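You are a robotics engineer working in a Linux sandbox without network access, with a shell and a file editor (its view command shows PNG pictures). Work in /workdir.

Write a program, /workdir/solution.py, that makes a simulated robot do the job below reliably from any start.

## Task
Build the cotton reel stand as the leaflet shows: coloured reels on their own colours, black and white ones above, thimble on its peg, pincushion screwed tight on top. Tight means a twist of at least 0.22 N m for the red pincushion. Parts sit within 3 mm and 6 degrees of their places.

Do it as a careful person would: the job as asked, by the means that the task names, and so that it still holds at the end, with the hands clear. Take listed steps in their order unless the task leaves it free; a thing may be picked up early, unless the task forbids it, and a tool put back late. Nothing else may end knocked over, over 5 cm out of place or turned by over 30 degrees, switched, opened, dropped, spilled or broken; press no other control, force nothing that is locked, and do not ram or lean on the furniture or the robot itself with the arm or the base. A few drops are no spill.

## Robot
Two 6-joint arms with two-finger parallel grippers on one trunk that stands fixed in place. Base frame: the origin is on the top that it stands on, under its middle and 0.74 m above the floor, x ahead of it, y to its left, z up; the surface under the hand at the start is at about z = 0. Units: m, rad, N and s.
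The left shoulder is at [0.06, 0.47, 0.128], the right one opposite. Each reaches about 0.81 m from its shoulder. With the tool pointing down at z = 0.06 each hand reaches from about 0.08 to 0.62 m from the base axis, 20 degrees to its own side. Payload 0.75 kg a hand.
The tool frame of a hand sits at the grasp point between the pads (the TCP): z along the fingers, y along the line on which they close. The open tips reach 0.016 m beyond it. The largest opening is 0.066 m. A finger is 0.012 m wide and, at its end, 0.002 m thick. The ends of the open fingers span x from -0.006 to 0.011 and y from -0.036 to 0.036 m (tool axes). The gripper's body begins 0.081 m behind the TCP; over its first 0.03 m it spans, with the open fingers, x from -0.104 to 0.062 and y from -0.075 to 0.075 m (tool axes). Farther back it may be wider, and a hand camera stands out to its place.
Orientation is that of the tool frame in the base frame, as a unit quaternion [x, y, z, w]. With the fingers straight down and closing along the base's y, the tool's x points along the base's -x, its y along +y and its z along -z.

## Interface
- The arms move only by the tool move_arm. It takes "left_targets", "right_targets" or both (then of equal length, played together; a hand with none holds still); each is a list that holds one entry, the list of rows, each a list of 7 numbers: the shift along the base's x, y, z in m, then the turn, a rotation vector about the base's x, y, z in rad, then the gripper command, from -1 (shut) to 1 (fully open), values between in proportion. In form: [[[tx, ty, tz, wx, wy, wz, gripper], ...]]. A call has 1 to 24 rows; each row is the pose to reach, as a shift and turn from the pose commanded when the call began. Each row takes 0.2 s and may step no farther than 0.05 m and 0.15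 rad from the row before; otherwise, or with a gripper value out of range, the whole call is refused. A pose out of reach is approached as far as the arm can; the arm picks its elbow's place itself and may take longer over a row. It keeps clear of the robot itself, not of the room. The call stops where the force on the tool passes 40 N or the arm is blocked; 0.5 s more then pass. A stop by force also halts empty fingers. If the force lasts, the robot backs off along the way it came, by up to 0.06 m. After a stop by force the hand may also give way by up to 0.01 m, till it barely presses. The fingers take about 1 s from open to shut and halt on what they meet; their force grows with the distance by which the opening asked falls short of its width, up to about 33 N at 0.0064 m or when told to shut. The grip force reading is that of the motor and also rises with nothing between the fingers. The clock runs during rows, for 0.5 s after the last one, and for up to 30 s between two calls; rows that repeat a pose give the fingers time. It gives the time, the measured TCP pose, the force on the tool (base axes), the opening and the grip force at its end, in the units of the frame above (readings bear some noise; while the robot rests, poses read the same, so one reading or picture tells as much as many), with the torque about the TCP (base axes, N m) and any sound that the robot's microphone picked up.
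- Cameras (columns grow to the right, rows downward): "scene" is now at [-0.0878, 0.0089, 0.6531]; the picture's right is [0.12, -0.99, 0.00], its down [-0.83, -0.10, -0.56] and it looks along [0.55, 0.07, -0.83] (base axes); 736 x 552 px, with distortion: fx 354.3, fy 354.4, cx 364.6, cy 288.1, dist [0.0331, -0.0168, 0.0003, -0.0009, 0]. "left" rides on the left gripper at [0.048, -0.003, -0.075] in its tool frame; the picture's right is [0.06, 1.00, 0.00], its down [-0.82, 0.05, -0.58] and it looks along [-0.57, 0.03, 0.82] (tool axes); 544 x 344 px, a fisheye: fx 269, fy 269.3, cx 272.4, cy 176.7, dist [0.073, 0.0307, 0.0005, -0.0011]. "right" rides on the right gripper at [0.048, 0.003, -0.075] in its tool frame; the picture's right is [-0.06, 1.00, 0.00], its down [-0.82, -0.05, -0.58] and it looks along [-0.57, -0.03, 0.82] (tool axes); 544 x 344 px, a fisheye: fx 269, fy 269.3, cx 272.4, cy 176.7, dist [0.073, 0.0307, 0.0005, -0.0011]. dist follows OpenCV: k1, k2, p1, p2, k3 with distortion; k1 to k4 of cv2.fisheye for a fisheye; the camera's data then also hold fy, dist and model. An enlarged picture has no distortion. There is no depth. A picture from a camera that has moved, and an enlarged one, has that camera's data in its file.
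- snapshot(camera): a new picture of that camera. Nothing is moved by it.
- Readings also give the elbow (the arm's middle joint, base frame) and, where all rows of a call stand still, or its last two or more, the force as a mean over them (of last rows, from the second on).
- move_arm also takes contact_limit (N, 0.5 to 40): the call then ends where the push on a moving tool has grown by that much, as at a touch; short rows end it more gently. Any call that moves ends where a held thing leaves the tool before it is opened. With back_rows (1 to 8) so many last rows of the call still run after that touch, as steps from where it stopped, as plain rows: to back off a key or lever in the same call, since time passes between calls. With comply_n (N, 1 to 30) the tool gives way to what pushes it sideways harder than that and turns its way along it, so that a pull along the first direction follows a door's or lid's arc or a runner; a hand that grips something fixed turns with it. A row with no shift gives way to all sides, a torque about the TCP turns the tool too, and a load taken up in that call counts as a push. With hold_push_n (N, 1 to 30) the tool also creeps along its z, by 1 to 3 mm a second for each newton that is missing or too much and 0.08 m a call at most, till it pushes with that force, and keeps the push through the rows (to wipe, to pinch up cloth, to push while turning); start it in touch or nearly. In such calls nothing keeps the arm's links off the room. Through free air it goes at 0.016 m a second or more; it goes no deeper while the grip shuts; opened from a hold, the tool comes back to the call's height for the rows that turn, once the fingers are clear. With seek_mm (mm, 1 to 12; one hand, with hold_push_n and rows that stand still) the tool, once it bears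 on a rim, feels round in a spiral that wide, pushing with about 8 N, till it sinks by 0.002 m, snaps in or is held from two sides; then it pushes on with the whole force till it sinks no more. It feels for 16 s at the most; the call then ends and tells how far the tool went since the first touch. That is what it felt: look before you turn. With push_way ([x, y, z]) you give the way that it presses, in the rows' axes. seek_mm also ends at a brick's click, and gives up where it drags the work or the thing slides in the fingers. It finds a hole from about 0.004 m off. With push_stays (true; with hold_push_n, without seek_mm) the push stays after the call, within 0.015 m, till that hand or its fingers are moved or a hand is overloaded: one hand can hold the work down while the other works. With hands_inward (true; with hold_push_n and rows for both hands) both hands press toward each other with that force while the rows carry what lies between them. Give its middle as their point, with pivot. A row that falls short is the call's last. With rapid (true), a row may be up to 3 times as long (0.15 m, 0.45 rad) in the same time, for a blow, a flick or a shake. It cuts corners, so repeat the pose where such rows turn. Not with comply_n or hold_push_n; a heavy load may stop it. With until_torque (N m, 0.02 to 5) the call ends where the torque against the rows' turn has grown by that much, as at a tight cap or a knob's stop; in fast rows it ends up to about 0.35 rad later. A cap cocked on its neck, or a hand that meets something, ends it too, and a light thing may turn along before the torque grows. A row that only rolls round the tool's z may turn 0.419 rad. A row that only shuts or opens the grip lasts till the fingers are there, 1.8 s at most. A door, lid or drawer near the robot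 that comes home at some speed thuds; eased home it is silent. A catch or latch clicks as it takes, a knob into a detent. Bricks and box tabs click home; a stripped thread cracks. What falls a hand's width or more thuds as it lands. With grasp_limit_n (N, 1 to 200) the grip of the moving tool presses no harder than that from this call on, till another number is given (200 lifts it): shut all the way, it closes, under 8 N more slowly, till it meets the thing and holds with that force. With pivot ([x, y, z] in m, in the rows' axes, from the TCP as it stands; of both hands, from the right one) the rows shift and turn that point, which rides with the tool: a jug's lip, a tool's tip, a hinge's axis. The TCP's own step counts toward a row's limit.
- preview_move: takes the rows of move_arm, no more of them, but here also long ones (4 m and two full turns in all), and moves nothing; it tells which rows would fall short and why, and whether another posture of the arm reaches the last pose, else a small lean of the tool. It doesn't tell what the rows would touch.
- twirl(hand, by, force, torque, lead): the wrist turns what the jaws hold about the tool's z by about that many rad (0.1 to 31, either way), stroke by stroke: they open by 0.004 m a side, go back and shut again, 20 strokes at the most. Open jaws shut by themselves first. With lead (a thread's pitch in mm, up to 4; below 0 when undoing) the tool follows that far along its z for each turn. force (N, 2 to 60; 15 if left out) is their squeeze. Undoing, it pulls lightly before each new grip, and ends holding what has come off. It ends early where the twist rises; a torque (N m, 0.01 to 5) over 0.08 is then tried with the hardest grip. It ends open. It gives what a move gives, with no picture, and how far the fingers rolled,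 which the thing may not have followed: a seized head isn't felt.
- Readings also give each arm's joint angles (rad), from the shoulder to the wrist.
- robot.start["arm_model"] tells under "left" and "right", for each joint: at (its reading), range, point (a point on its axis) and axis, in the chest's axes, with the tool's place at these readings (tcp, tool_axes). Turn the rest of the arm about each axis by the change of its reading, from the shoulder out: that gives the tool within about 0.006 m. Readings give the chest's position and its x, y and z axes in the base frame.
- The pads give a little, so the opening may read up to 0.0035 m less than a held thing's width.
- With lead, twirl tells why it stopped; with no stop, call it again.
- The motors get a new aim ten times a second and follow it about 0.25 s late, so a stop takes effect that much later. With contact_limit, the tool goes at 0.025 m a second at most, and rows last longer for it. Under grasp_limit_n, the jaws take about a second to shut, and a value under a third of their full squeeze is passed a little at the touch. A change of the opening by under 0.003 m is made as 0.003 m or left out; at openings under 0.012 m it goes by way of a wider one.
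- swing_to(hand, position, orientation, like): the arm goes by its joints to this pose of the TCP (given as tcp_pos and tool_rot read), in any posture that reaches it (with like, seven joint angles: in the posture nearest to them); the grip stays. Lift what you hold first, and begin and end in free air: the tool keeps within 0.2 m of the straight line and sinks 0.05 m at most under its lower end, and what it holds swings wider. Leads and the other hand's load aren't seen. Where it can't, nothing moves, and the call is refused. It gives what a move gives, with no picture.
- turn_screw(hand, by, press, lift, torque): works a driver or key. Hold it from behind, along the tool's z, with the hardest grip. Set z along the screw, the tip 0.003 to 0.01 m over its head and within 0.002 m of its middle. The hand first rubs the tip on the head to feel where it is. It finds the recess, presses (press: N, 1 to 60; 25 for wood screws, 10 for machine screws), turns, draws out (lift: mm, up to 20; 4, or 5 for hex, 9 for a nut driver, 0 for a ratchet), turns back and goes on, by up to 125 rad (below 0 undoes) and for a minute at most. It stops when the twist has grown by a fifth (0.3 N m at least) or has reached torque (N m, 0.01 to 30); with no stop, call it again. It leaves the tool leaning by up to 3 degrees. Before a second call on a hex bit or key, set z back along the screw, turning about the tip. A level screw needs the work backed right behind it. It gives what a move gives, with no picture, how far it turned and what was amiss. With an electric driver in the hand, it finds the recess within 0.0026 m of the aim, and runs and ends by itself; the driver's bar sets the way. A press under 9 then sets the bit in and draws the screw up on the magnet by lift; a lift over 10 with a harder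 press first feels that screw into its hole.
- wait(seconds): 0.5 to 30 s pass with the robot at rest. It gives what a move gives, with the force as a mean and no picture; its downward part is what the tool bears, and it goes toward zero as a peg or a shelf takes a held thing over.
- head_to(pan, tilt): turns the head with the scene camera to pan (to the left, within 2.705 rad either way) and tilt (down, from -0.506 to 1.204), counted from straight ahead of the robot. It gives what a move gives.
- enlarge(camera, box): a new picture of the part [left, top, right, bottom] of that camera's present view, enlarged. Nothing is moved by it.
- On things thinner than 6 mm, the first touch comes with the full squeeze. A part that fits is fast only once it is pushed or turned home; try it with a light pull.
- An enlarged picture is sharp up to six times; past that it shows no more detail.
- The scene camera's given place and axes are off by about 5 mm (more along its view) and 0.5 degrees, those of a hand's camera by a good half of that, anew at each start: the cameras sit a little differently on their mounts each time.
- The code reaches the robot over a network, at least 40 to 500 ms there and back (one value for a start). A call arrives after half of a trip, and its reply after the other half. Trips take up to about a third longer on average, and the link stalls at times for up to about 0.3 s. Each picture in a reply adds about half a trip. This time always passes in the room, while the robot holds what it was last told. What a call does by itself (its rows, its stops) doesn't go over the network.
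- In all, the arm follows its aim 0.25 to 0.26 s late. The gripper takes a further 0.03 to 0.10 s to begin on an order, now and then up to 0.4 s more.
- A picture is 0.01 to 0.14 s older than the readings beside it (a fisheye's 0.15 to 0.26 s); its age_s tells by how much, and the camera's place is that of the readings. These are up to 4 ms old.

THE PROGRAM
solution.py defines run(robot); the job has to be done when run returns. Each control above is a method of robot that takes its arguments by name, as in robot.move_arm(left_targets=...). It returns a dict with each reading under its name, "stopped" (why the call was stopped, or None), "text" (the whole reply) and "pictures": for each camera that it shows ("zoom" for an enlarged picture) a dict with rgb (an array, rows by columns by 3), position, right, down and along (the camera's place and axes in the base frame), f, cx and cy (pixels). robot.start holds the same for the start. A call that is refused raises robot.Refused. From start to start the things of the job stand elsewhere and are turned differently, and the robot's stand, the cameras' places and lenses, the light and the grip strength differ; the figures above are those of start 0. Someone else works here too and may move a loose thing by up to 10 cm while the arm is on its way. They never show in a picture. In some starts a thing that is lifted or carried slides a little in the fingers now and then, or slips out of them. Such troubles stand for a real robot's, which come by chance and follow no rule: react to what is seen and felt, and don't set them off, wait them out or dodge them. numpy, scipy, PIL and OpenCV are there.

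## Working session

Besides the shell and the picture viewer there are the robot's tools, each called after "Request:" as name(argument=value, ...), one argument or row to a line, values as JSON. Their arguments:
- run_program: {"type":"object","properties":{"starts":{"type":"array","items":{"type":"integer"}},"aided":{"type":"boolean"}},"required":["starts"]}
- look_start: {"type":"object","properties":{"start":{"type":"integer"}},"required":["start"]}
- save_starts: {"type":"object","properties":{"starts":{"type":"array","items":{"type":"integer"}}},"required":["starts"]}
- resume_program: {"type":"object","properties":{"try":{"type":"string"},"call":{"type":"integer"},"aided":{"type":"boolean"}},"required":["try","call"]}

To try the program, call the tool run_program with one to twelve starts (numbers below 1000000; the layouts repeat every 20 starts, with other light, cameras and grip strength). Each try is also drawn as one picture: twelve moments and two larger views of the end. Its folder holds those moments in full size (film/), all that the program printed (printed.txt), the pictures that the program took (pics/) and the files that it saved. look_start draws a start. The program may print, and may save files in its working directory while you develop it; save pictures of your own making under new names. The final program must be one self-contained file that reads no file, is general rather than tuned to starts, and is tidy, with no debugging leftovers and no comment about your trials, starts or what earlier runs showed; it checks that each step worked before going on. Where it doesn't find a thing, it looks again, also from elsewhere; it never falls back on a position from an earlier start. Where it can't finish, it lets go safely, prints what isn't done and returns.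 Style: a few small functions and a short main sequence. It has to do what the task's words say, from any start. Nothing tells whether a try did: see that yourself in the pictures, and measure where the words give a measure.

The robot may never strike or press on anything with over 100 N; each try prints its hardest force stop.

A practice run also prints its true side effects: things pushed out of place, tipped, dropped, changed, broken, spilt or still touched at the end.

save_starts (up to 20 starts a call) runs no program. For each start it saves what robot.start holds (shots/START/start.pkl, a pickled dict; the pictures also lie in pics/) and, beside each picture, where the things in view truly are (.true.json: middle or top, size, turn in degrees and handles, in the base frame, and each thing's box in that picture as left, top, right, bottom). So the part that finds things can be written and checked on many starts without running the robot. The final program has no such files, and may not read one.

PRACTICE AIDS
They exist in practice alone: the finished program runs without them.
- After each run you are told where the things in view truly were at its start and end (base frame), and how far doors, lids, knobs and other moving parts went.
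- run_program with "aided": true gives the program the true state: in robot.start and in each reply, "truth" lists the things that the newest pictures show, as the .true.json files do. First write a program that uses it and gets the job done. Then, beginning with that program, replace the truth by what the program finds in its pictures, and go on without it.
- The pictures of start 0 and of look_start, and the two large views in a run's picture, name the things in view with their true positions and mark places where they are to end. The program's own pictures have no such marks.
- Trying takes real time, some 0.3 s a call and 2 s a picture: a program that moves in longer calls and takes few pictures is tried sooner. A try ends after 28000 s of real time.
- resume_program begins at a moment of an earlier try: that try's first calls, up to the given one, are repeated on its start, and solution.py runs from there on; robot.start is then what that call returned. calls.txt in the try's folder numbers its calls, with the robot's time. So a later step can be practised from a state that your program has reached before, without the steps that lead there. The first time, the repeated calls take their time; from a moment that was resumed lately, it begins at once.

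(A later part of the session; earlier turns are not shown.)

```bash
cd /workdir/dev; cat parts.py survey.py
```

```text
from kin import *


# ---------------------------------------------------------------- the kit

WOOD, RIM, PAPER = (165, 130, 85), (205, 165, 110), (205, 200, 185)
MAHOGANY, CHERRY, HOLE, BRASS = (105, 58, 48), (155, 88, 48), (40, 22, 14), (120, 75, 25)
GOLD, SILVER, STEEL, CRIMSON, CUP = (225, 185, 80), (200, 200, 200), (135, 125, 118), (140, 30, 55), (95, 60, 30)
THREADS = {'yellow': (223, 195, 60), 'green': (80, 155, 65), 'teal': (58, 180, 165), 'blue': (62, 87, 177),
           'purple': (140, 77, 166), 'pink': (224, 152, 170), 'red': (210, 55, 57), 'orange': (223, 130, 60),
           'white': (227, 222, 215), 'black': (60, 58, 56)}
SPOTS = {colour: 0.074 * np.array([np.cos(k * np.pi / 4), np.sin(k * np.pi / 4)])
         for k, colour in enumerate(list(THREADS)[:8])}
TIER_PEGS = [(0.026, 0.026), (-0.026, 0.026), (-0.026, -0.026), (0.026, -0.026)]
THIMBLE_PEG = (0, -0.12)
FOOT_TOP, PEG_TOP, WASHER_TOP, ROD_TOP, THREAD = 0.022, 0.054, 0.163, 0.174, 0.004


class Kind(Shape):
    """A sort of thing. face: radius and height of its clearest circle; grip: the height at which it is held;
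    pad: where that point then lies in the tool frame; floor: the height of its top, if things can lie on it."""

    def __init__(self, name, colour, radius, height, face=None, grip=0.0):
        super().__init__()
        self.name, self.radius, self.height, self.face, self.grip = name, radius, height, face, grip
        self.width, self.flips, self.rests, self.pad = 2 * radius, False, [pose()], np.array([0.004, 0, 0.008])
        self.floor, self.colours, self.side_view = None, [colour], self

    def coloured(self, r, z, spread):
        """Say where its colour shows best and how much that varies."""
        angle = np.arange(12) * np.pi / 6
        self.patch, self.colour_spread = np.c_[r * np.cos(angle), r * np.sin(angle), np.full(12, z)], spread

    def topples(self, flips):
        """Say that it can lie on its side, and whether its two ends are alike; if not, it can also stand on its head."""
        self.flips = flips
        self.rests.append(pose([-self.height / 2, 0, self.width / 2], [0, np.pi / 2, 0]))
        if not flips:
            self.rests.append(pose(UP * self.height, [0, np.pi, 0]))

    @cached_property
    def turns(self):
        """The turns that leave it as it is."""
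        spins = [pose(turn=UP * spin) for spin in np.radians(range(0, 360, 90 if self.square else 15))]
        return spins + [pose(UP * self.height, [0, np.pi, 0]) @ spin for spin in spins if self.flips]

    def seen(self, T, eye):
        return self.side_view if abs(T[2, 2]) < 0.3 or unit(eye - UP * self.height)[2] < 0.26 else self

    def outline(self, eye):
        if not self.flips or eye[2] > self.height / 2:
            return super().outline(eye)
        rows = super().outline(eye * [1, 1, -1] + UP * self.height) * ([1, 1, -1] * 3 + [1, 1, 1])
        rows[:, 2] += self.height
        return rows


def make_foot():
    foot = Kind('foot', MAHOGANY, 0.1, PEG_TOP)
    foot.floor = FOOT_TOP
    for colour, at in SPOTS.items():
        foot.ring(0.0184, FOOT_TOP, THREADS[colour], MAHOGANY, at, 28)
        foot.side((0.003, 0.025), (0.003, 0.046), at=at, count=4)
        foot.solid(0.003, 0, PEG_TOP - 0.002, at)
    foot.side((0.003, 0.155), (0.003, 0.171), count=8)
    foot.solid(0.098, 0, FOOT_TOP - 0.0005)
    foot.solid(0.0056, 0, 0.149)
    foot.solid(0.003, 0, ROD_TOP)
    foot.solid(0.024, 0, 0.02, THIMBLE_PEG)
    foot.solid(0.006, 0, 0.038, THIMBLE_PEG)
    return foot


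def make_reel(colour):
    label = np.array(THREADS[colour])
    reel = Kind(colour + ' reel', label, 0.016, 0.042, (0.0138, 0.042), 0.024)
    reel.coloured(0.009, 0.042, 0.2)
    reel.ring(0.0138, 0.042, label, RIM)
    reel.ring(0.0158, 0.042, RIM, WOOD)
    reel.ring(0.0042, 0.042, RIM if colour == 'black' else HOLE, label, count=16)
    reel.ring(0.0158, 0.0388, RIM, 0.6 * label)
    reel.ring(0.015, 0.0032, 0.6 * label, RIM)
    reel.side((0.015, 0.007), (0.015, 0.034), 0.6 * label, WOOD, count=10)
    reel.solid(0.0158, 0.0388, 0.042)
    reel.solid(0.015, 0, 0.042)
    reel.solid(0.0158, 0, 0.0032)
    reel.topples(flips=True)
    return reel


def make_pillar(name, height):
    pillar = Kind(name, MAHOGANY, 0.0135, height, (0.0062, height), height - 0.015)
    pillar.coloured(0.006, height / 3, 0.5)
    pillar.ring(0.00615, height, HOLE, MAHOGANY, count=24)
    pillar.ring(0.0134, height)
    pillar.ring(0.0134, 0, MAHOGANY, WOOD)
    for low, high in (((0.0134, 0.01), (0.0134, 0.09)), ((0.011, 0.3), (0.0131, 0.45)), ((0.0131, 0.47), (0.0131, 0.53)),
                      ((0.0131, 0.55), (0.011, 0.7)), ((0.0134, 0.91), (0.0134, 0.99))):
        pillar.side(np.multiply(low, (1, height)), np.multiply(high, (1, height)), MAHOGANY, WOOD, count=4)
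    for r, low, high in ((0.0134, 0, 0.1), (0.0105, 0, 1), (0.0128, 0.42, 0.58), (0.0134, 0.9, 1)):
        pillar.solid(r, low * height, high * height)
    pillar.topples(flips=True)
    return pillar


def make_tier():
    tier = Kind('tier', CHERRY, 0.056, 0.04, (0.0553, 0.0085), 0.021)
    tier.width, tier.square, tier.floor = 0.027, True, 0.008
    tier.coloured(0.045, 0.008, 0.5)
    tier.ring(0.0553, 0.0085, count=60)
    tier.ring(0.0133, 0.0237, count=30)
    tier.side((0.0134, 0.01), (0.0134, 0.022), count=5)
    tier.solid(0.0133, 0, 0.0237)
    tier.solid(0.0555, 0, 0.008)
    corners = np.c_[np.sign(TIER_PEGS) * 0.00426, np.full(4, 0.024)]
    for at, a, b in zip(TIER_PEGS, corners, np.roll(corners, 1, axis=0)):
        tier.line(0.85 * a + 0.15 * b, 0.15 * a + 0.85 * b, unit(-(a + b) * [1, 1, 0]), HOLE, CHERRY, 5)
        tier.side((0.003, 0.011), (0.003, 0.034), BRASS, CHERRY, at)
        tier.solid(0.003, 0, 0.038, at)
    return tier


def make_washer():
    washer = Kind('washer', GOLD, 0.017, 0.009, (0.016, 0.009), 0.0105)
    washer.coloured(0.01, 0.009, 0.5)
    washer.ring(0.0034, 0.009, HOLE, GOLD, count=24)
    washer.ring(0.016, 0.009, count=48)
    washer.ring(0.017, 0.001, BRASS, WOOD)
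    washer.solid(0.017, 0.001, 0.008)
    washer.topples(flips=True)
    return washer


def make_thimble():
    """It mirrors what is round it, so from the side only its ends and a band along its middle show."""
    thimble = Kind('thimble', SILVER, 0.0095, 0.024, (0.006, 0.024), 0.0115)
    thimble.width, thimble.pad[2] = 0.018, 0.0115
    thimble.coloured(0.003, 0.024, 0.35)
    thimble.ring(0.006, 0.024, SILVER, STEEL)
    thimble.side((0.009, 0.005), (0.0082, 0.018), STEEL, WOOD, count=4)
    thimble.solid(0.0085, 0, 0.02)
    thimble.solid(0.006, 0, 0.024)
    thimble.topples(flips=False)
    band = thimble.side_view = Shape()
    band.ring(0.0066, 0, HOLE, STEEL, count=20)
    band.ring(0.01, 0.0003, count=24)
    band.ring(0.0062, 0.0237, count=14)
    band.side((0.0066, 0.003), (0.0058, 0.02), SILVER, WOOD, count=12)
    band.solid(0.0057, 0, 0.024)
    band.solid(0.01, 0, 0.002)
    return thimble


def make_cushion():
    cushion = Kind('pincushion', CRIMSON, 0.024, 0.042, (0.024, 0.0205), 0.017)
    cushion.pad[0] = 0
    cushion.colours.append(CUP)
    cushion.ring(0.0034, 0, HOLE, CUP, count=16)
    cushion.coloured(0.012, 0.034, 0.3)
    cushion.ring(0.0236, 0.0197, CRIMSON, CUP, count=64, slope=3)
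    cushion.side((0.0236, 0.011), (0.0236, 0.018), CUP, WOOD, count=2)
    angles = np.linspace(0, 1.5, 17)
    arc = np.c_[np.cos(angles), np.sin(angles)]
    bowl, dome = arc[::-1] * [0.0128, -0.0093] + [0.0108, 0.0093], arc * [0.0231, 0.0167] + [0, 0.0241]
    for curve, colour in ((bowl, CUP), (dome, CRIMSON)):
        for low, high in zip(curve, curve[1:]):
            cushion.side((low + high) / 2, high, colour, WOOD, count=1)
            cushion.solid(min(low[0], high[0]), low[1], high[1])
    cushion.solid(0.0236, 0.0093, 0.0197)
    cushion.solid(0.0231, 0.0197, 0.0241)
    cushion.topples(flips=False)
    cushion.rests.append(pose(UP * 0.0215, [0, 1.92, 0]) @ pose(-UP * 0.021))
    return cushion


def make_leaflet():
    leaflet = Kind('leaflet', PAPER, 0.1, 0.26)
    corners = np.array([[0, 0.211, 0.003], [0, -0.211, 0.003], [0.152, -0.211, 0.264], [0.152, 0.211, 0.264]])
    for a, b in zip(corners, np.roll(corners, 1, axis=0)):
        leaflet.line(a, b, unit(corners.mean(axis=0) - (a + b) / 2), PAPER, WOOD, 30)
    for z in np.arange(0.03, 0.28, 0.035):
        for y in np.linspace(-0.18, 0.18, 10):
            leaflet.solid(0.04, 0, z, (0.58 * z + 0.03, y))
    return leaflet


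FOOT, LEAFLET, TIER, WASHER = make_foot(), make_leaflet(), make_tier(), make_washer()
THIMBLE, CUSHION = make_thimble(), make_cushion()
LONG_PILLAR, SHORT_PILLAR = make_pillar('long pillar', 0.068), make_pillar('short pillar', 0.04)
REELS = {colour: make_reel(colour) for colour in THREADS}


class Step:
    """A part's seat on the foot or tier, how far its peg or rod rises above that, and how high it waits to go on."""

    def __init__(self, kind, at, height, tip, base=FOOT):
        self.kind, self.seat, self.rise, self.base = kind, pose([*at, height]), tip - height, base
        self.hover = max(self.rise + (0.028 if base is TIER else 0.015), 0.035)


STEPS = [Step(THIMBLE, THIMBLE_PEG, FOOT_TOP, 0.038), Step(LONG_PILLAR, (0, 0), FOOT_TOP, ROD_TOP),
         *[Step(REELS[colour], at, FOOT_TOP, PEG_TOP) for colour, at in SPOTS.items()],
         Step(TIER, (0, 0), 0.09, ROD_TOP), Step(SHORT_PILLAR, (0, 0), 0.114, ROD_TOP),
         *[Step(REELS[colour], at, 0.008, 0.04, TIER) for colour, at in zip(['black', 'white'] * 2, TIER_PEGS)],
         Step(WASHER, (0, 0), 0.154, ROD_TOP), Step(CUSHION, (0, 0), WASHER_TOP + THREAD, ROD_TOP)]
from parts import *
from devlog import *


# ---------------------------------------------------------------- the table from above

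MAP_STEP, MAP_CORNER, MAP_SIZE = 0.0008, np.array([0.8, 0.62]), (1550, 1130)


class Overview(View):
    """Views from one place, merged into the picture that a camera there would take looking straight down."""

    def __init__(self, views):
        place, rgb = views[0].eye[:3, 3], np.zeros(MAP_SIZE[::-1] + (3,), np.uint8)
        rows, columns = np.mgrid[5:MAP_SIZE[1]:10, 5:MAP_SIZE[0]:10] * MAP_STEP
        for view in views:
            pixels = view.pixels(np.dstack([MAP_CORNER[0] - rows, MAP_CORNER[1] - columns, 0 * rows])).astype(np.float32)
            shown = cv2.resize(view.shows(pixels).astype(np.float32), MAP_SIZE) > 0.999
            pixels = cv2.resize(pixels, MAP_SIZE)
            rgb[shown] = cv2.remap(np.asarray(view.data['rgb']), pixels, None, cv2.INTER_LINEAR)[shown]
        near = rgb[400:900:5, 300:1250:5]
        rgb[~rgb.any(axis=2)] = table = np.median(near[near.any(axis=2)], axis=0)
        cy, cx = (MAP_CORNER - place[:2]) / MAP_STEP
        super().__init__(dict(position=place, right=[0, -1, 0], down=[-1, 0, 0], along=[0, 0, -1],
                              f=place[2] / MAP_STEP, cx=cx, cy=cy, rgb=rgb))
        gain = WOOD / table
        self.rgb *= gain
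        self.tones, self.ceiling = tone(self.rgb), 255 * gain

    @cached_property
    def grain(self):
        """The direction of the edge at each pixel, as the cosine and sine of twice its angle."""
        xx = yy = xy = 0
        for layer in range(3):
            gx, gy = (cv2.Sobel(self.tones[..., layer], cv2.CV_32F, *order, scale=1 / 4) for order in ((1, 0), (0, 1)))
            xx, yy, xy = xx + gx * gx, yy + gy * gy, xy + gx * gy
        return np.array([xx - yy, 2 * xy]) / (xx + yy + 0.06 ** 2)

    def point(self, pixels, height=0.0):
        """Where the rays through these pixels meet a level plane."""
        d, eye = self.data, self.eye[:3, 3]
        rays = np.insert((np.asarray(pixels) + 0.5 - [d['cx'], d['cy']]) / d['f'], 2, 1, axis=-1) @ self.eye[:3, :3].T
        return eye + rays * (height - eye[2]) / rays[..., 2:]

    def in_pixels(self, length, height):
        return length * self.data['f'] / (self.eye[2, 3] - height)

    def circles(self, radius, height, count=40):
        """The middles of the clearest level circles of this size."""
        r = self.in_pixels(radius, height)
        y, x = np.mgrid[-int(r + 5):int(r + 6), -int(r + 5):int(r + 6)]
        ring, angle = np.exp(-0.5 * (np.hypot(x, y) - r) ** 2), 2 * np.arctan2(y, x)
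        strength = sum(cv2.filter2D(grain, -1, ring * wave(angle)) for grain, wave in zip(self.grain, (np.cos, np.sin)))
        return self.point(strongest(strength, count), height)

    def patches(self, colours, before, count=40):
        """The pixels of small patches that are neither bare table nor as they were, the likest to the colours first."""
        new = np.min([np.linalg.norm(self.tones - other, axis=2) for other in (tone(WOOD), *before)], axis=0)
        unlike = np.min([np.sum((self.tones - tone(colour)) ** 2, axis=2) for colour in colours], axis=0)
        weight = np.minimum(new, 0.3) * (0.3 + np.exp(-unlike / 0.3))
        return strongest(cv2.GaussianBlur(weight, (0, 0), 9) - 0.7 * cv2.GaussianBlur(weight, (0, 0), 27), count)


def strongest(picture, count):
    peaks = np.argwhere(picture == cv2.dilate(picture, np.ones((15, 15))))
    return peaks[np.argsort(-picture[tuple(peaks.T)])[:count], ::-1]


def colour_miss(view, kind, T):
    """How far the colour that shows at pose T is from the kind's own, in any likely light; 1 is still usual."""
    standing = T[2, 2] > 0.9
    patch = kind.patch if standing else np.outer(np.linspace(0.35, 0.65, 9) * kind.height, UP)
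    seen = np.median(view.colours(view.pixels(apply(T, patch))), axis=0)
    colours = np.array(kind.colours[:1] if standing else kind.colours)
    light, glare, which = np.mgrid[0.7 if standing else 0.5:1.45:0.1, 0:50:10, :len(colours)].reshape(3, -1, 1)
    expected = np.minimum(light * colours[which[:, 0].astype(int)] + glare - 8, view.ceiling)
    unusual = 0.3 * abs(light - 1) + glare / 600
    return np.linalg.norm(np.c_[tone(expected) - tone(seen), unusual], axis=1).min() / kind.colour_spread


def find_foot(view, shape):
    """The foot with whatever is on it, by its ring of colours."""
    small = cv2.resize(view.tones, None, fx=0.25, fy=0.25, interpolation=cv2.INTER_AREA)
    likes = {colour: cv2.GaussianBlur(np.exp(-np.sum((small - tone(THREADS[colour])) ** 2, axis=2) / 0.15), (0, 0), 3)
             for colour in SPOTS}
    best, guess, scale = -1, None, view.in_pixels(0.25, FOOT_TOP)
    for angle in np.radians(np.arange(0, 360, 6)):
        total = sum(np.roll(likes[colour], np.round(scale * turned(UP * angle)[:2, :2] @ at).astype(int), (0, 1))
                    for colour, at in SPOTS.items())
        _, peak, _, pixel = cv2.minMaxLoc(total)
        if peak > best:
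            best, guess = peak, pose(view.point(np.multiply(pixel, 4) + 1.5, FOOT_TOP) * [1, 1, 0], UP * angle)
    return locate(view, shape, guess, [0.02, 0.02, 0.01, 0.02, 0.02, 0.08], 0.03)


def find_leaflet(view):
    """The leaflet, by the near corners of a large patch of paper."""
    paper = ((view.rgb[..., 2] > 0.75 * view.rgb[..., 0]) & (view.rgb.min(axis=2) > 100)).astype(np.uint8)
    paper = cv2.morphologyEx(paper, cv2.MORPH_CLOSE, np.ones((9, 9)))
    cv2.fillPoly(paper, cv2.findContours(paper, cv2.RETR_EXTERNAL, cv2.CHAIN_APPROX_SIMPLE)[0], 1)
    paper = cv2.morphologyEx(paper, cv2.MORPH_OPEN, np.ones((55, 55)))
    fits = []
    for outline in cv2.findContours(paper, cv2.RETR_EXTERNAL, cv2.CHAIN_APPROX_SIMPLE)[0]:
        points = view.point(outline[:, 0])
        left, right = (points[np.argmax(points @ [-1, side, 0])] for side in (1, -1))
        guess = pose((left + right) / 2, UP * np.arctan2(right[0] - left[0], left[1] - right[1]))
        fits.append(locate(view, LEAFLET, guess, [0.02, 0.02, 0.002, 0.005, 0.005, 0.08], 0.04))
    T, score, _ = max(fits, key=lambda fit: fit[1], default=(None, 0, None))
    return [Thing(LEAFLET, T)] if score > 0.25 else []


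def upright_fits(view, kind, middles, known):
    """Scores and poses of the kind standing under each of these circles."""
    weight = np.diag(1 / np.square([0.005, 0.005, 0.001, 0.003, 0.003, 0.2]))
    for middle in middles:
        miss = colour_miss(view, kind, pose(middle * [1, 1, 0]))
        if miss < 2 and not any(other.hides(middle[None], view)[0] for other in known):
            for yaw in np.radians(range(0, 90, 15 if kind.square else 90)):
                guess = pose(middle * [1, 1, 0], UP * yaw)
                T, score, _ = refine(view, kind, guess, guess, weight, known, (3, 2, 1.5, 1.5, 1.5))
                yield score * np.exp(-0.3 * miss ** 2), T


def fallen_fits(view, kind, pixels, known):
    """Scores and poses of the kind resting on the table or the stand, at the first pixels that nothing known fills."""
    floors = [(thing.pose[:2, 3], thing.kind.radius, thing.pose[2, 3] + thing.kind.floor)
              for thing in known if thing.kind.floor]
    spots = []
    for pixel in pixels:
        floor = max([0] + [top for at, r, top in floors if np.linalg.norm(view.point(pixel, top + 0.012)[:2] - at) < r])
        if not any(thing.hides(view.point(pixel, floor + 0.005)[None], view)[0] for thing in known):
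            spots.append((pixel, floor))
    for pixel, floor in spots[:6]:
        lift, lean = (0.003, 0.1) if floor else (0.001, 0.02)
        for rest in kind.rests:
            middle = apply(rest, UP * kind.height / 2)[2]
            period = 90 if kind.square else 1 if on_end(rest) else 180 if kind.flips else 360
            for yaw in np.radians(range(0, period, 20)):
                guess = pose(view.point(pixel, floor + middle) - UP * middle, UP * yaw) @ rest
                T, score, _ = locate(view, kind, guess, [0.01, 0.01, lift, lean, lean, 0.2], 0.012, known)
                yield score * np.exp(-0.2 * colour_miss(view, kind, T) ** 2), T


def share_out(view, kinds, fits):
    """The best score and thing for each of the kinds, where each spot of the picture is given out once."""
    spots, scores, poses = [], np.zeros((len(kinds), 2000)), {}
    for row, kind in enumerate(kinds):
        for score, T in fits[kind]:
            if score > 0.2:
                spots.append(view.pixels(apply(T, UP * kind.height / 2)))
                column = np.argmax(np.linalg.norm(np.array(spots) - spots[-1], axis=1) < 20) % 2000
                if score > scores[row, column]:
                    scores[row, column], poses[row, column] = score, T
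    pairs = zip(*linear_sum_assignment(-scores))
    return [(scores[pair], Thing(kinds[pair[0]], poses[pair])) for pair in pairs if pair in poses]


def find_parts(view, kinds, known, seats, before=()):
    """A score and a thing for each of the kinds, as far as they show: standing, on their seats or fallen."""
    circles = {face: view.circles(*face) for face in {kind.face for kind in kinds}}
    fits = {kind: list(upright_fits(view, kind, circles[kind.face], known)) for kind in set(kinds)}
    for seat in seats:
        T, score, _ = locate(view, seat.kind, seat.pose, [0.001, 0.001, 0.001, 0.01, 0.01, 0.04], 0.003, known)
        log('  on seat?', score, colour_miss(view, seat.kind, T)) # dev
        if score > 0.3:
            fits[seat.kind].append((score, T))
    sure = [thing for score, thing in share_out(view, kinds, fits) if score > 0.4]
    for kind in fits:
        if kinds.count(kind) > sum(thing.kind is kind for thing in sure):
            fits[kind] += fallen_fits(view, kind, view.patches(kind.colours, before), known + sure)
    found = share_out(view, kinds, fits) # dev
    log('found', *['%s%s %.2f' % (t.kind.name[:3], '' if t.pose[2, 2] > .9 and t.pose[2, 3] < .01 else '(FALLEN %.0f)' % (1e3 * t.pose[2, 3]), s) for s, t in found]) # dev
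    return share_out(view, kinds, fits)
```

```bash
cd /workdir/dev; cat arm.py plan.py
```

```text
from survey import *


# ---------------------------------------------------------------- the arms

WIDEST = 0.066
FINGER_CORNERS = np.array([[0.0105, -0.0005, 0.016], [-0.001, -0.0005, 0.016], [0.0105, 0.003, 0.016],
                           [-0.006, -0.001, -0.055], [0.02, 0.02, -0.034], [0, 0.03, -0.055], [0.022, 0.06, -0.04]])
KEEP_OFF_BASE = np.array([[0, 0.018, -0.065, 0.185], [0, -0.018, -0.065, 0.185],
                          [-0.13, 0, -0.165, 0.135], [0, 0, 0, 0.145]])
KEEP_OFF_TRUNK = np.array([[-0.013, 0, -0.075, 0.184]])


class Trouble(Exception):
    """A step didn't go as planned."""


class Friction:
    """Kalman filter for how far each joint trails its aim: a bias, and some play against the way it last moved."""

    def __init__(self, chain):
        self.chain = chain
        play = np.array([0.0025, 0.011, 0.005, 0.0015, 0.0025, 0.0015])
        self.state, self.cover = np.r_[np.zeros(6), play], np.diag(np.r_[np.full(6, 0.015), 0.25 * play] ** 2)

    def slopes(self, q, way):
        reach = np.linalg.norm((self.chain.forward(q)[:3, 3] - self.chain.shoulder)[:2])
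        return np.c_[np.eye(6), np.diag(way * np.array([1, 0.2 + 1.9 * reach, 1, 1, 1, 1]))]

    def lead(self, q, way):
        return self.slopes(q, way) @ self.state

    def update(self, start, q, way, lead, moved):
        spread = np.linalg.pinv(self.chain.jacobian(q)) * np.repeat([0.0004, 0.002], 3)
        wobble = spread @ spread.T * min(abs(q - start).max() / 0.01, 1)
        self.cover[:6, :6] += wobble + np.eye(6) * (0.0006 + 0.01 * min(abs(q - start).max(), 1)) ** 2
        H, noise = self.slopes(q, way), wobble / 2 + np.diag(np.where(moved, 0.0007, 1) ** 2)
        gain = self.cover @ H.T @ np.linalg.inv(H @ self.cover @ H.T + noise)
        self.state = self.state + gain @ (lead - H @ self.state)
        self.cover = self.cover - gain @ H @ self.cover


class Arm:
    """Moves an arm in true poses, making up for its calibration and for the friction of its joints."""

    def __init__(self, robot, hand):
        self.robot, self.hand, self.chain = robot, hand, Chain(robot.start, hand)
        self.calibration = Calibration(self.chain)
        self.take(robot.start)
        self.aim, self.opening, self.load, self.parked = self.joints, WIDEST, None, False
        self.friction, self.way, self.shunned, self.adrift = Friction(self.chain), np.zeros(6), [], True
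        self.low = np.maximum(self.chain.limits[:, 0] + 0.12, [-2.2, -2, 0.5, -2.2, 0.25, -4])
        self.high = np.minimum(self.chain.limits[:, 1] - 0.1, [2.2, 2, 4, 2.2, 4, 4])

    def take(self, reply):
        coarse = np.array(reply[self.hand + '_joint angles'])[JOINTS]
        miss = reply[self.hand + '_tcp_pos'] - self.chain.forward(coarse)[:3, 3]
        self.joints = coarse + np.linalg.pinv(self.chain.jacobian(coarse)[:3]) @ miss
        self.width, self.reply = reply[self.hand + '_gripper_width'], reply

    def tool(self, q=None):
        q = self.joints if q is None else q
        return self.calibration.correction(q) @ self.chain.forward(q)

    def held(self):
        return self.tool() @ self.load.pose

    def twist(self):
        """The clockwise torque that the hand exerts about the vertical, as its last joint feels it."""
        along = self.chain.forward(self.joints)[:3, 2]
        return np.dot(self.reply[self.hand + '_torque'], along) / along[2]

    def joints_for(self, T):
        q, ideal = self.posture(T), self.chain.solve(T)
        for _ in range(2):
            q = q + (ideal - self.chain.solve(self.tool(q)) + np.pi) % (2 * np.pi) - np.pi
        return q

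    def posture(self, T):
        """A quick estimate of joints_for, good enough for planning."""
        state = self.calibration.state
        return self.chain.solve(pose(T[:3, 3] - state[15:], T[:3, :3])) - state[6:12]

    def leeway(self, q):
        """How much farther the hand is from the arm's base and from the trunk than the robot insists on."""
        T = self.chain.forward(q)
        return min((np.linalg.norm(apply(T, spheres[:, :3]) - middle, axis=1) - spheres[:, 3]).min() for spheres, middle in
                   ((KEEP_OFF_BASE, [*self.chain.shoulder[:2], 0.04]), (KEEP_OFF_TRUNK, [0.006, 0, -0.044])))

    def allows(self, q):
        in_range = np.all(q > self.low) and np.all(q < self.high)
        return in_range and self.leeway(q) > 0 and all(abs(q - other).max() > 0.15 for other in self.shunned)

    def body(self, q, spheres):
        """The given spheres of the hand and some along the forearm, in the base frame, at a posture."""
        state = self.calibration.state
        T, points, _ = self.chain.links(q + state[6:12])
        middles = np.r_[apply(T, spheres[:, :3]), np.linspace(points[2], points[4], 8)] + state[15:]
        return np.c_[middles, np.r_[spheres[:, 3], np.full(8, 0.04)]]

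    def send(self, aims, **options):
        """Play joint aims as rows. Says whether they ran to their end rather than to a stop on torque."""
        for first in range(0, len(aims), 20):
            start, some = self.chain.forward(self.aim), aims[first:first + 20]
            rows = [[*gap(self.chain.forward(q), start).tolist(), 2 * self.opening / WIDEST - 1] for q in some]
            reply = self.robot.move_arm(**{self.hand + '_targets': [rows]}, **options)
            self.take(reply)
            self.aim = some[-1]
            if reply['stopped']:
                self.aim, self.adrift = self.joints, True
                if 'torque grew' in reply['stopped']:
                    return False
                raise Trouble(f"the {self.hand} arm was stopped: {reply['stopped']}")
            if 'out of reach' in reply['text']:
                self.fall_short(aims[-1])
        return True

    def fall_short(self, q):
        self.shunned.append(q)
        self.aim, self.adrift = self.joints, True
        raise Trouble(f'the {self.hand} arm fell short')

    def pin_aim(self):
        """Rows are shifts from the robot's own aim. That isn't known at first or after a stop, so set it outright."""
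        aim = self.joints + self.friction.lead(self.joints, 0)
        T = self.chain.forward(aim)
        with contextlib.suppress(self.robot.Refused):
            self.take(self.robot.swing_to(hand=self.hand, position=T[:3, 3].tolist(), like=np.insert(aim, 2, 0).tolist(),
                                          orientation=Rotation.from_matrix(T[:3, :3]).as_quat().tolist()))
            self.aim, self.adrift = aim, False
        log('  pin', self.adrift, mm(gap(self.chain.forward(self.joints), T))) # dev

    def follow(self, goals, pace=1.0, free=True, **options):
        """Go through joint postures. In free air, learn how far each joint trails its aim."""
        if free and self.adrift:
            self.pin_aim()
        aims, q, start, way = [self.aim], self.joints, self.joints, self.way
        for goal in goals:
            moves = abs(goal - q) > 0.0007
            way, q = np.where(moves, np.sign(goal - q), way), np.where(moves, goal, q)
            aim = np.where(moves, goal + self.friction.lead(goal, way), aims[-1])
            steps = [gap(self.chain.forward(a + (aim - aims[-1]) / 4), self.chain.forward(a))
                     for a in np.linspace(aims[-1], aim, 4, endpoint=False)]
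            size = 4 * (np.linalg.norm(np.reshape(steps, (4, 2, 3)), axis=2) / [0.045, 0.135]).max() / pace
            aims += list(np.linspace(aims[-1], aim, int(size) + 2)[1:])
        self.way = way
        if not self.send(aims[1:] + aims[-1:], **options):
            return False
        if free:
            miss = gap(self.chain.forward(self.joints), self.chain.forward(q))
            if np.linalg.norm(miss[:3]) > 0.008: log('   miss', mm(miss)) # dev
            if np.linalg.norm(miss[:3]) > 0.035 or np.linalg.norm(miss[3:]) > 0.2:
                self.send(aims[::-1])
                self.fall_short(q)
            self.friction.update(start, self.joints, way, self.aim - self.joints, q != start)
        return True

    def line(self, T, step=0.02, free=True):
        """Go straight to pose T, gently at both ends."""
        start = self.tool()
        twist = gap(T, start)
        length = max(np.linalg.norm(twist[:3]), 0.2 * np.linalg.norm(twist[3:]), 1e-6)
        marks = np.linspace(0.001, length - 0.002, int(length / step) + 2) if length > 0.005 else []
        self.follow([self.joints_for(nudged(start, twist * s / length)) for s in [*marks, length]], free=free)

    def settle(self, T, point, within):
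        """Shift sideways, by the light joints, till a point that rides with the tool is where pose T would have it."""
        for _ in range(4):
            now = apply(self.tool(), point)
            miss = (apply(T, point) - now)[:2]
            if np.linalg.norm(miss) < within:
                break
            share = np.array([0.4, 0, 0, 1, 1, 0])
            slopes = self.chain.jacobian(self.joints, now)[:2] * share
            self.follow([self.joints + share * (np.linalg.pinv(slopes, 0.1) @ miss)])

    def grip(self, opening, **options):
        self.opening = float(min(opening, WIDEST))
        self.send([self.aim], **options)

    def look(self):
        """A calibrated picture from the hand's camera, with the fingers masked."""
        view = View(self.robot.snapshot(camera=self.hand)['pictures'][self.hand])
        view.joints = self.joints
        view.eye = self.calibration.eye(view)
        for side in (-1, 1):
            corners = apply(self.tool(), (FINGER_CORNERS + [0, self.width / 2, 0]) * [1, side, 1])
            view.covers.append(cv2.convexHull(view.pixels(corners).astype(np.float32))[:, 0])
        return view


def pointing(position, yaw, pitch):
    """A tool pose with the fingers down, leaning by pitch so that they point toward yaw."""
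    return pose(position, turned(UP * yaw) @ turned([0, np.pi - pitch, 0]))
from arm import *


# ---------------------------------------------------------------- planning

ROOM_TO_GRIP, ROOM_TO_LET_GO = 0.016, 0.008
LINE_OF_SIGHT = np.array([[0.03, 0, -0.022], [0.03, 0, -0.04], [0.039, 0, -0.056]])


def hand_spheres(opening, load=None):
    """The hand, and a thing that it holds, as rows of x, y, z and radius in the tool frame."""
    rows = [[0.048, 0, -0.078, 0.02], [-0.05, 0, -0.11, 0.026], [-0.08, 0, -0.11, 0.026]]
    rows += [[0, 0, z, 0.042] for z in (-0.14, -0.17, -0.2)]
    rows += [[x, y, -0.102, 0.024] for x in (-0.012, 0.012) for y in np.linspace(-0.057, 0.057, 7)]
    for z in (0.013, 0.007, 0, -0.008, -0.018, -0.03, -0.045, -0.062):
        r, back, front = (np.interp(-z, [-0.016, 0.034, 0.055], sizes)
                          for sizes in ([0.0015, 0.01, 0.015], [-0.001, -0.005, -0.01], [0.0105, 0.02, 0.022]))
        rows += [[x, side * (opening / 2 + r), z, r] for x in (back + r, front - r) for side in (-1, 1)]
    if load:
        r, height = load.kind.radius, load.kind.height
        rings = [(r, height)] + [(inner, 0) for inner in np.arange(r, 0, -0.011)]
        rims = [[r * np.cos(a), r * np.sin(a), z] for r, z in rings for a in np.arange(0, 2 * np.pi, 0.009 / r)]
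        rows += [[*point, 0] for point in apply(load.pose, rims)]
    return np.array(rows)


def spheres_of(arm):
    return hand_spheres(arm.width if arm.load else arm.opening, arm.load)


def clearance(spheres, posts):
    """How far the spheres stay from the posts and the table."""
    aside = np.hypot(spheres[:, :1] - posts[:, 0], spheres[:, 1:2] - posts[:, 1]) - posts[:, 2]
    above = spheres[:, 2:3] - posts[:, 3]
    away = np.where((aside > 0) & (above > 0), np.hypot(aside, above), np.maximum(aside, above))
    return min((away.min(axis=1) - spheres[:, 3]).min(), 4 * (spheres[:, 2] - spheres[:, 3]).min())


def holding(kind, pitch):
    """The pose of a part in the tool frame when it is gripped at this pitch."""
    return pose(kind.pad) @ inverse(pointing(UP * kind.grip, 0, pitch))


def backed_off(T, distance=0.075):
    return nudged(T, np.r_[distance * unit(UP - T[:3, 2]), 0, 0, 0])


def best_turn(arm, kind, place, held, posts, rise=None):
    """The merit and pose of the best of the part's equal turns at a place; rise is given for putting it down."""
    spheres = hand_spheres(kind.width + (ROOM_TO_LET_GO if rise else ROOM_TO_GRIP))
    best, back = (-np.inf, None), inverse(held)
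    for part in place @ kind.turns:
        T = part @ back
        if T[2, 2] > -0.55 or abs(T[2, 1]) > 0.27:
            continue
        postures = [arm.posture(there) for there in (T, raised(T, rise) if rise else backed_off(T))]
        if all(map(arm.allows, postures)) and abs(postures[1] - postures[0]).max() < 1.2:
            room = min(clearance(arm.body(q, spheres), posts) for q in postures)
            q = postures[0]
            merit = min(room, 0.007) + 0.1 * min(room, 0.025) - 0.0015 * abs(q[3]) - 0.001 * abs(q[5]) - 0.01 * abs(T[2, 1])
            merit -= 0.006 * max(0.9 - postures[1][2], 0)
            merit += 0.3 * min(clearance(np.c_[apply(T, LINE_OF_SIGHT), [0.008] * 3], posts), 0)
            if room > (0.002 if rise else 0.001) and merit > best[0]:
                best = merit, part
    return best


def grips(arms, kind, place, posts, pitches, rise=None):
    """The merits of all arms and pitches with which a part can be taken from, or put on, a place."""
    options = {(arm, pitch): best_turn(arm, kind, place, holding(kind, np.radians(pitch)), posts, rise)[0]
               for arm in arms for pitch in pitches}
    return {key: merit - 0.0001 * abs(key[1] - pitches[0]) for key, merit in options.items() if merit > -np.inf}


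def lifted(arm, q, height, reach):
    """A posture with the tool at least that high and the wrist at most that far from the shoulder."""
    T = arm.tool(q)
    T[2, 3] = max(T[2, 3], height)
    wrist = apply(T, [0, 0, -arm.chain.lengths[2]]) - arm.chain.shoulder
    out, limit = np.hypot(*wrist[:2]), np.sqrt(max(reach ** 2 - wrist[2] ** 2, 0.02))
    T[:2, 3] += wrist[:2] * (np.clip(out, 0.14, limit) / out - 1)
    return np.clip(arm.posture(T), arm.low, arm.high)


def route(arm, goal, posts, margin=0.02):
    """Postures that lead to the goal posture clear of everything, as low as that allows."""
    spheres, start = spheres_of(arm), arm.joints

    def room_at(q):
        return min(clearance(arm.body(q, spheres), posts), arm.leeway(q) + 0.01)

    ends = [(arm.chain.forward(q)[:3, 3], room_at(q) - 0.002) for q in (start, goal)]

    def spare(way, least):
        """The share of the wanted clearance that a way keeps, which is less near tight ends."""
        share = 1
        for a, b in zip([start, *way], [*way, goal]):
            for q in np.linspace(a, b, int(abs(b - a).max() / 0.04) + 2)[1:]:
                at = arm.chain.forward(q)[:3, 3]
                wanted = min(margin, *(room + 0.2 * np.linalg.norm(at - end) for end, room in ends))
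                share = min(share, 1 + (room_at(q) - wanted) / max(wanted, 0.004))
                if share <= least:
                    return share
        return share

    middle = (start + goal) / 2
    plain = [np.array([lifted(arm, q, height, limit) for q, limit in ((start, 0.585), (middle, reach), (goal, 0.585))])
             for height in (0, 0.13, 0.17, 0.21, 0.25, 0.29, 0.33) for reach in (0.585, 0.45, 0.35)]
    best, share, chance = None, -np.inf, np.random.default_rng(0)
    for turn in range(400):
        if turn < len(plain):
            way = plain[turn]
        else:
            way = np.clip(best + chance.normal(0, 0.2, (3, 6)) * (chance.random((3, 6)) < 0.3), arm.low, arm.high)
        found = spare(way, share)
        if found > share:
            best, share = way, found
        if share > 0.9:
            break
    if turn >= len(plain): log(' route', turn, share) # dev
    if share < 0.3:
        raise Trouble(f'there is no clear way for the {arm.hand} arm')
    return [*best, 0.9 * goal + 0.1 * best[-1], goal]


def legs(arm, way):
    """The way with a halt shortly before its end, so that the arm's sag is known where room gets tight."""
    end = arm.chain.forward(way[-1])[:3, 3]
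    for i in reversed(range(len(way))):
        for q in np.linspace(way[i], way[i - 1] if i else arm.joints, 20):
            if np.linalg.norm(arm.chain.forward(q)[:3, 3] - end) > 0.09:
                return [way[:i] + [q], way[i:]]
    return [way]
```

```bash
cd /workdir/dev; cat cell.py
```

```text
from plan import *


# ---------------------------------------------------------------- what is known of the table

ROBOT_POSTS = np.array([[-0.02, 0, 0.045, 0.7], [0, 0, 0.06, 0.05]])


class Cell:
    """The robot and the things before it: the stand as far as it is built, the loose parts and the rest."""

    def __init__(self, robot):
        self.robot, self.arms = robot, [Arm(robot, hand) for hand in ('left', 'right')]
        self.bases, self.loose, self.others, self.steps, self.vain = {}, [], [], list(STEPS), []
        self.stand, self.scene, self.scene_error, self.first_tones = None, None, np.eye(4), None

    def things(self, without=None):
        return [thing for thing in [*self.bases.values(), *self.loose, *self.others] if thing is not without]

    def posts(self, without=None):
        bases = [[*arm.chain.shoulder[:2], r, top] for arm in self.arms for r, top in ((0.115, 0.02), (0.07, 0.17))]
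        return np.vstack([ROBOT_POSTS, bases, *[thing.posts() for thing in self.things(without)]])

    def seat(self, step):
        return self.bases[step.base].pose @ step.seat

    def add(self, step):
        """Take note of a part that has been put on. The tier and the pincushion can still move, so they are kept apart."""
        self.steps.remove(step)
        if step.kind in (TIER, CUSHION):
            self.bases[step.kind] = Thing(copy.deepcopy(step.kind), self.seat(step))
        else:
            self.bases[step.base].kind.include(step.kind, step.seat, with_edges=step.base is FOOT)

    def move_stand(self, T):
        shift = flat(T, 0) @ inverse(self.stand.pose)
        for base in self.bases.values():
            base.pose = flat(shift @ base.pose)

    def withdraw(self, arm):
        """Rise straight up till the hand and what it holds are clear of the things round them."""
        start, spheres, posts, height = arm.tool(), spheres_of(arm), self.posts(), 0
        while clearance(arm.body(arm.posture(raised(start, height)), spheres), posts) < 0.012:
            if height > 0.2 or not arm.allows(arm.posture(raised(start, height + 0.01))):
                break
            height += 0.01
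        if height:
            arm.line(raised(start, height + 0.004), 0.012, free=arm.load is None)

    def travel(self, arm, T, margin=0.02):
        """Bring a hand to a pose, after parking the other one."""
        for other in self.arms:
            if other is not arm and not other.parked:
                self.park(other)
        arm.parked = False
        way = route(arm, arm.joints_for(T), self.posts(), margin)
        for leg in legs(arm, way) if arm.load else [way]:
            arm.follow(leg, pace=0.6 if arm.load else 1)

    def park(self, arm):
        goal = arm.joints_for(pointing([0.3, arm.chain.shoulder[1], 0.28], 0, 0.25))
        arm.follow(route(arm, goal, self.posts()) if self.stand else [lifted(arm, arm.joints, 0.26, 0.57), goal])
        arm.parked = True

    def overview(self):
        for arm in self.arms:
            if not arm.parked:
                self.park(arm)
        size = self.scene.size
        view = Overview([self.enlarge(np.array([left, top]) * size, 0.283 * size)
                         for top in np.linspace(0.235, 0.706, 3) for left in np.linspace(0, 0.717, 4)])
        view.eye = self.scene_error @ view.read
        return view

    def enlarge(self, corner, size):
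        box = np.round(np.r_[corner, np.add(corner, size)]).astype(int)
        return View(self.robot.enlarge(camera='scene', box=box.tolist())['pictures']['zoom'])

    def find_stand(self):
        """Turn the head till the foot shows. As it is known to stand flat, it also calibrates the scene camera."""
        for pan, tilt in ((0, 1.0), (0, 0.85), (0.35, 1.0), (-0.35, 1.0)):
            self.robot.head_to(pan=pan, tilt=tilt)
            self.scene = View(self.robot.snapshot(camera='scene')['pictures']['scene'])
            view = self.overview()
            T, score, _ = find_foot(view, FOOT)
            if score > 0.4:
                self.stand = self.bases[FOOT] = Thing(copy.deepcopy(FOOT), flat(T, 0))
                self.scene_error, self.first_tones = self.stand.pose @ inverse(T), view.tones.astype(np.float16)
                self.first_data = view.data # dev
                return
        raise Trouble('the foot was not found')

    def survey(self):
        """Find the stand, the leaflet and the loose parts anew."""
        if not self.stand:
            self.find_stand()
        view, above = self.overview(), [base for base in self.bases.values() if base is not self.stand]
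        guesses = self.stand.pose, flat(find_foot(view, self.stand.kind)[0], 0)
        fits = [locate(view, self.stand.kind, T, [0.01, 0.01, 1e-4, 1e-4, 1e-4, 0.1], 0.02, above) for T in guesses]
        T, score, _ = max(fits, key=lambda fit: fit[1])
        log('survey foot', [round(float(f[1]), 2) for f in fits], mm(gap(T, self.stand.pose))) # dev
        if score < 0.25:
            raise Trouble('the stand was not found')
        self.move_stand(T)
        hidden = [thing for thing in self.loose
                  if any(base.hides(thing.middle()[None], view) for base in self.bases.values())]
        self.loose, self.others = [], find_leaflet(view) or self.others
        self.loose = [thing for score, thing in self.spot(view, self.missing(), self.first_tones) if score > 0.27]
        for thing in hidden:
            if thing.kind in self.missing() and not self.failures(thing):
                self.loose.append(thing)
        log('survey', len(self.loose), 'missing', [k.name for k in self.missing()], keep('map', view, [(t.kind, t.pose, []) for t in self.things()])) # dev

    def missing(self):
        """The kinds of the parts that are still needed, but neither known to lie about nor in a hand."""
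        kinds = [step.kind for step in self.steps]
        for thing in self.loose + [arm.load for arm in self.arms if arm.load]:
            kinds.remove(thing.kind)
        return kinds

    def failures(self, thing):
        """How often a hand has gone for a part there in vain."""
        return sum(np.linalg.norm(thing.middle() - point) < 0.02 for point in self.vain)

    def spot(self, view, kinds, *before):
        """Scores and things for the kinds that show in a view from above."""
        seats = [Thing(step.kind, self.seat(step)) for step in self.steps[:1] if step.kind in kinds]
        finds = find_parts(view, kinds, self.things(), seats, before)
        return [(score - 0.1 * self.failures(thing), thing) for score, thing in finds]

    def search(self, kind):
        """Look for a missing part again, with the head's camera and then with those of the hands from round the stand."""
        finds = self.spot(self.overview(), [kind], self.first_tones)
        middle = self.stand.pose[:3, 3]
        behind = middle + 0.13 * unit((middle - self.scene.eye[:3, 3]) * [1, 1, 0])
        for target, yaw, arm in itertools.product((behind, middle), (0, 0.8, -0.8), self.arms):
            T = self.viewpoint(arm, target, yaw, 0.35, 0.04, 0.32)
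            if T is not None and all(score < 0.4 for score, _ in finds):
                arm.opening = WIDEST
                self.travel(arm, T, margin=0.03)
                view = Overview([arm.look()])
                finds += self.spot(view, [kind])
                log(' search', arm.hand, yaw, [round(float(s), 2) for s, _ in finds], keep('search', view, [(kind, t.pose, []) for _, t in finds])) # dev
        if not finds:
            raise Trouble(f'no {kind.name} was found')
        self.loose.append(max(finds, key=lambda find: find[0])[1])

    def watch_stand(self, arm):
        """Follow small moves of the stand with the scene camera. Says whether the arm left enough of it in view."""
        size = self.scene.size / 4.5
        middle = self.scene.pixels(apply(self.stand.pose, [0, 0, 0.04]))
        view = self.enlarge(np.clip(middle - size / 2, 0, self.scene.size - size), size)
        view.eye = self.scene_error @ view.read
        body = arm.body(arm.joints, spheres_of(arm))
        for part in (body[:-8], np.r_[body[5:6], body[-8:]]):
            corners = part[:, None, :3] + (part[:, None, 3:] + 0.002) * np.r_[np.eye(3), -np.eye(3)] * 1.2
            view.covers.append(cv2.convexHull(view.pixels(corners.reshape(-1, 3)).astype(np.float32))[:, 0])
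        if len(visible_edges(view, self.stand.kind, self.stand.pose, self.things(self.stand))[0]) < 35:
            log(' watch blind') # dev
            return False
        spread = [0.005, 0.005, 1e-4, 1e-4, 1e-4, 0.05]
        T, score, _ = locate(view, self.stand.kind, self.stand.pose, spread, 0.012, self.things(self.stand))
        log(' watch', score, mm(gap(T, self.stand.pose)), keep('watch', view, [(self.stand.kind, T, self.things(self.stand))])) # dev
        if score < 0.25:
            raise Trouble('the stand is not where it was')
        self.move_stand(T)
        return True

    def calibrate(self, arm):
        """Look at the foot from several sides to learn where the hand and its camera truly are."""
        foot, calibration, good = self.stand.pose, arm.calibration, 0
        for yaw, pitch in np.radians([(0, 15), (55, 5), (35, 30), (0, 35), (-35, 30), (-55, 5), (0, 0), (0, 20)]):
            T = self.viewpoint(arm, foot[:3, 3], yaw, pitch, 0.05 if good < 2 else 0.025, 0.21)
            if T is None:
                continue
            self.travel(arm, T, margin=0.04 if good < 2 else 0.02)
            view = arm.look()
            H = calibration.slopes(view, foot[:3, 3])
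            spread = np.sqrt(np.diag(H @ calibration.cover @ H.T)) + 0.002
            T, score, information = locate(view, FOOT, foot, spread, min(2.5 * spread[:3].max(), 0.06), self.loose)
            log(' cal', arm.hand, score, mm(gap(T, foot)), keep('cal', view, [(FOOT, T, self.loose)])) # dev
            if score > 0.45:
                calibration.update(view, T, foot, information)
                good += 1
        log(' state', calibration.state * 1e3) # dev
        if good < 3:
            raise Trouble(f'the {arm.hand} hand does not see the foot')

    def viewpoint(self, arm, target, yaw, pitch, room, nearest):
        """The nearest safe pose from which the hand's camera sees a point; yaw counts from the way that the arm points."""
        yaw += np.arctan2(*(target - arm.chain.shoulder)[1::-1])
        ray = pointing([0, 0, 0], yaw, pitch + 0.38)[:3, 2]
        for distance in np.arange(nearest, 0.45, 0.015):
            T = pointing(target - distance * ray, yaw, pitch) @ pose([-0.048, 0, 0.075])
            q = arm.posture(T)
            if arm.allows(q) and clearance(arm.body(q, hand_spheres(WIDEST)), self.posts()) > room:
                return T

    def free_rests(self, kind, without=None):
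        """Poses in which a part could rest on the table with room round it, those nearest to both arms first."""
        grid, posts, spots = np.mgrid[0.1:0.47:0.02, -0.34:0.35:0.02].reshape(2, -1).T, self.posts(without), []
        room = (np.linalg.norm(grid[:, None] - posts[:, :2], axis=2) - posts[:, 2]).min(axis=1)
        room -= max(kind.radius, kind.height / 2)
        reach = np.max([np.linalg.norm(grid - arm.chain.shoulder[:2], axis=1) for arm in self.arms], axis=0)
        for i in np.argsort(np.maximum(reach, 0.52) - 2 * np.minimum(room, 0.07)):
            if room[i] > 0.02 and len(spots) < 12 and all(np.linalg.norm(grid[i] - spot) > 0.05 for spot in spots):
                spots.append(grid[i])
        return [pose([*spot, 0], UP * yaw) @ rest for rest in kind.rests for spot in spots
                for yaw in np.radians([0, 30, 60] if kind.square else [0] if on_end(rest) else range(0, 360, 30))]
```

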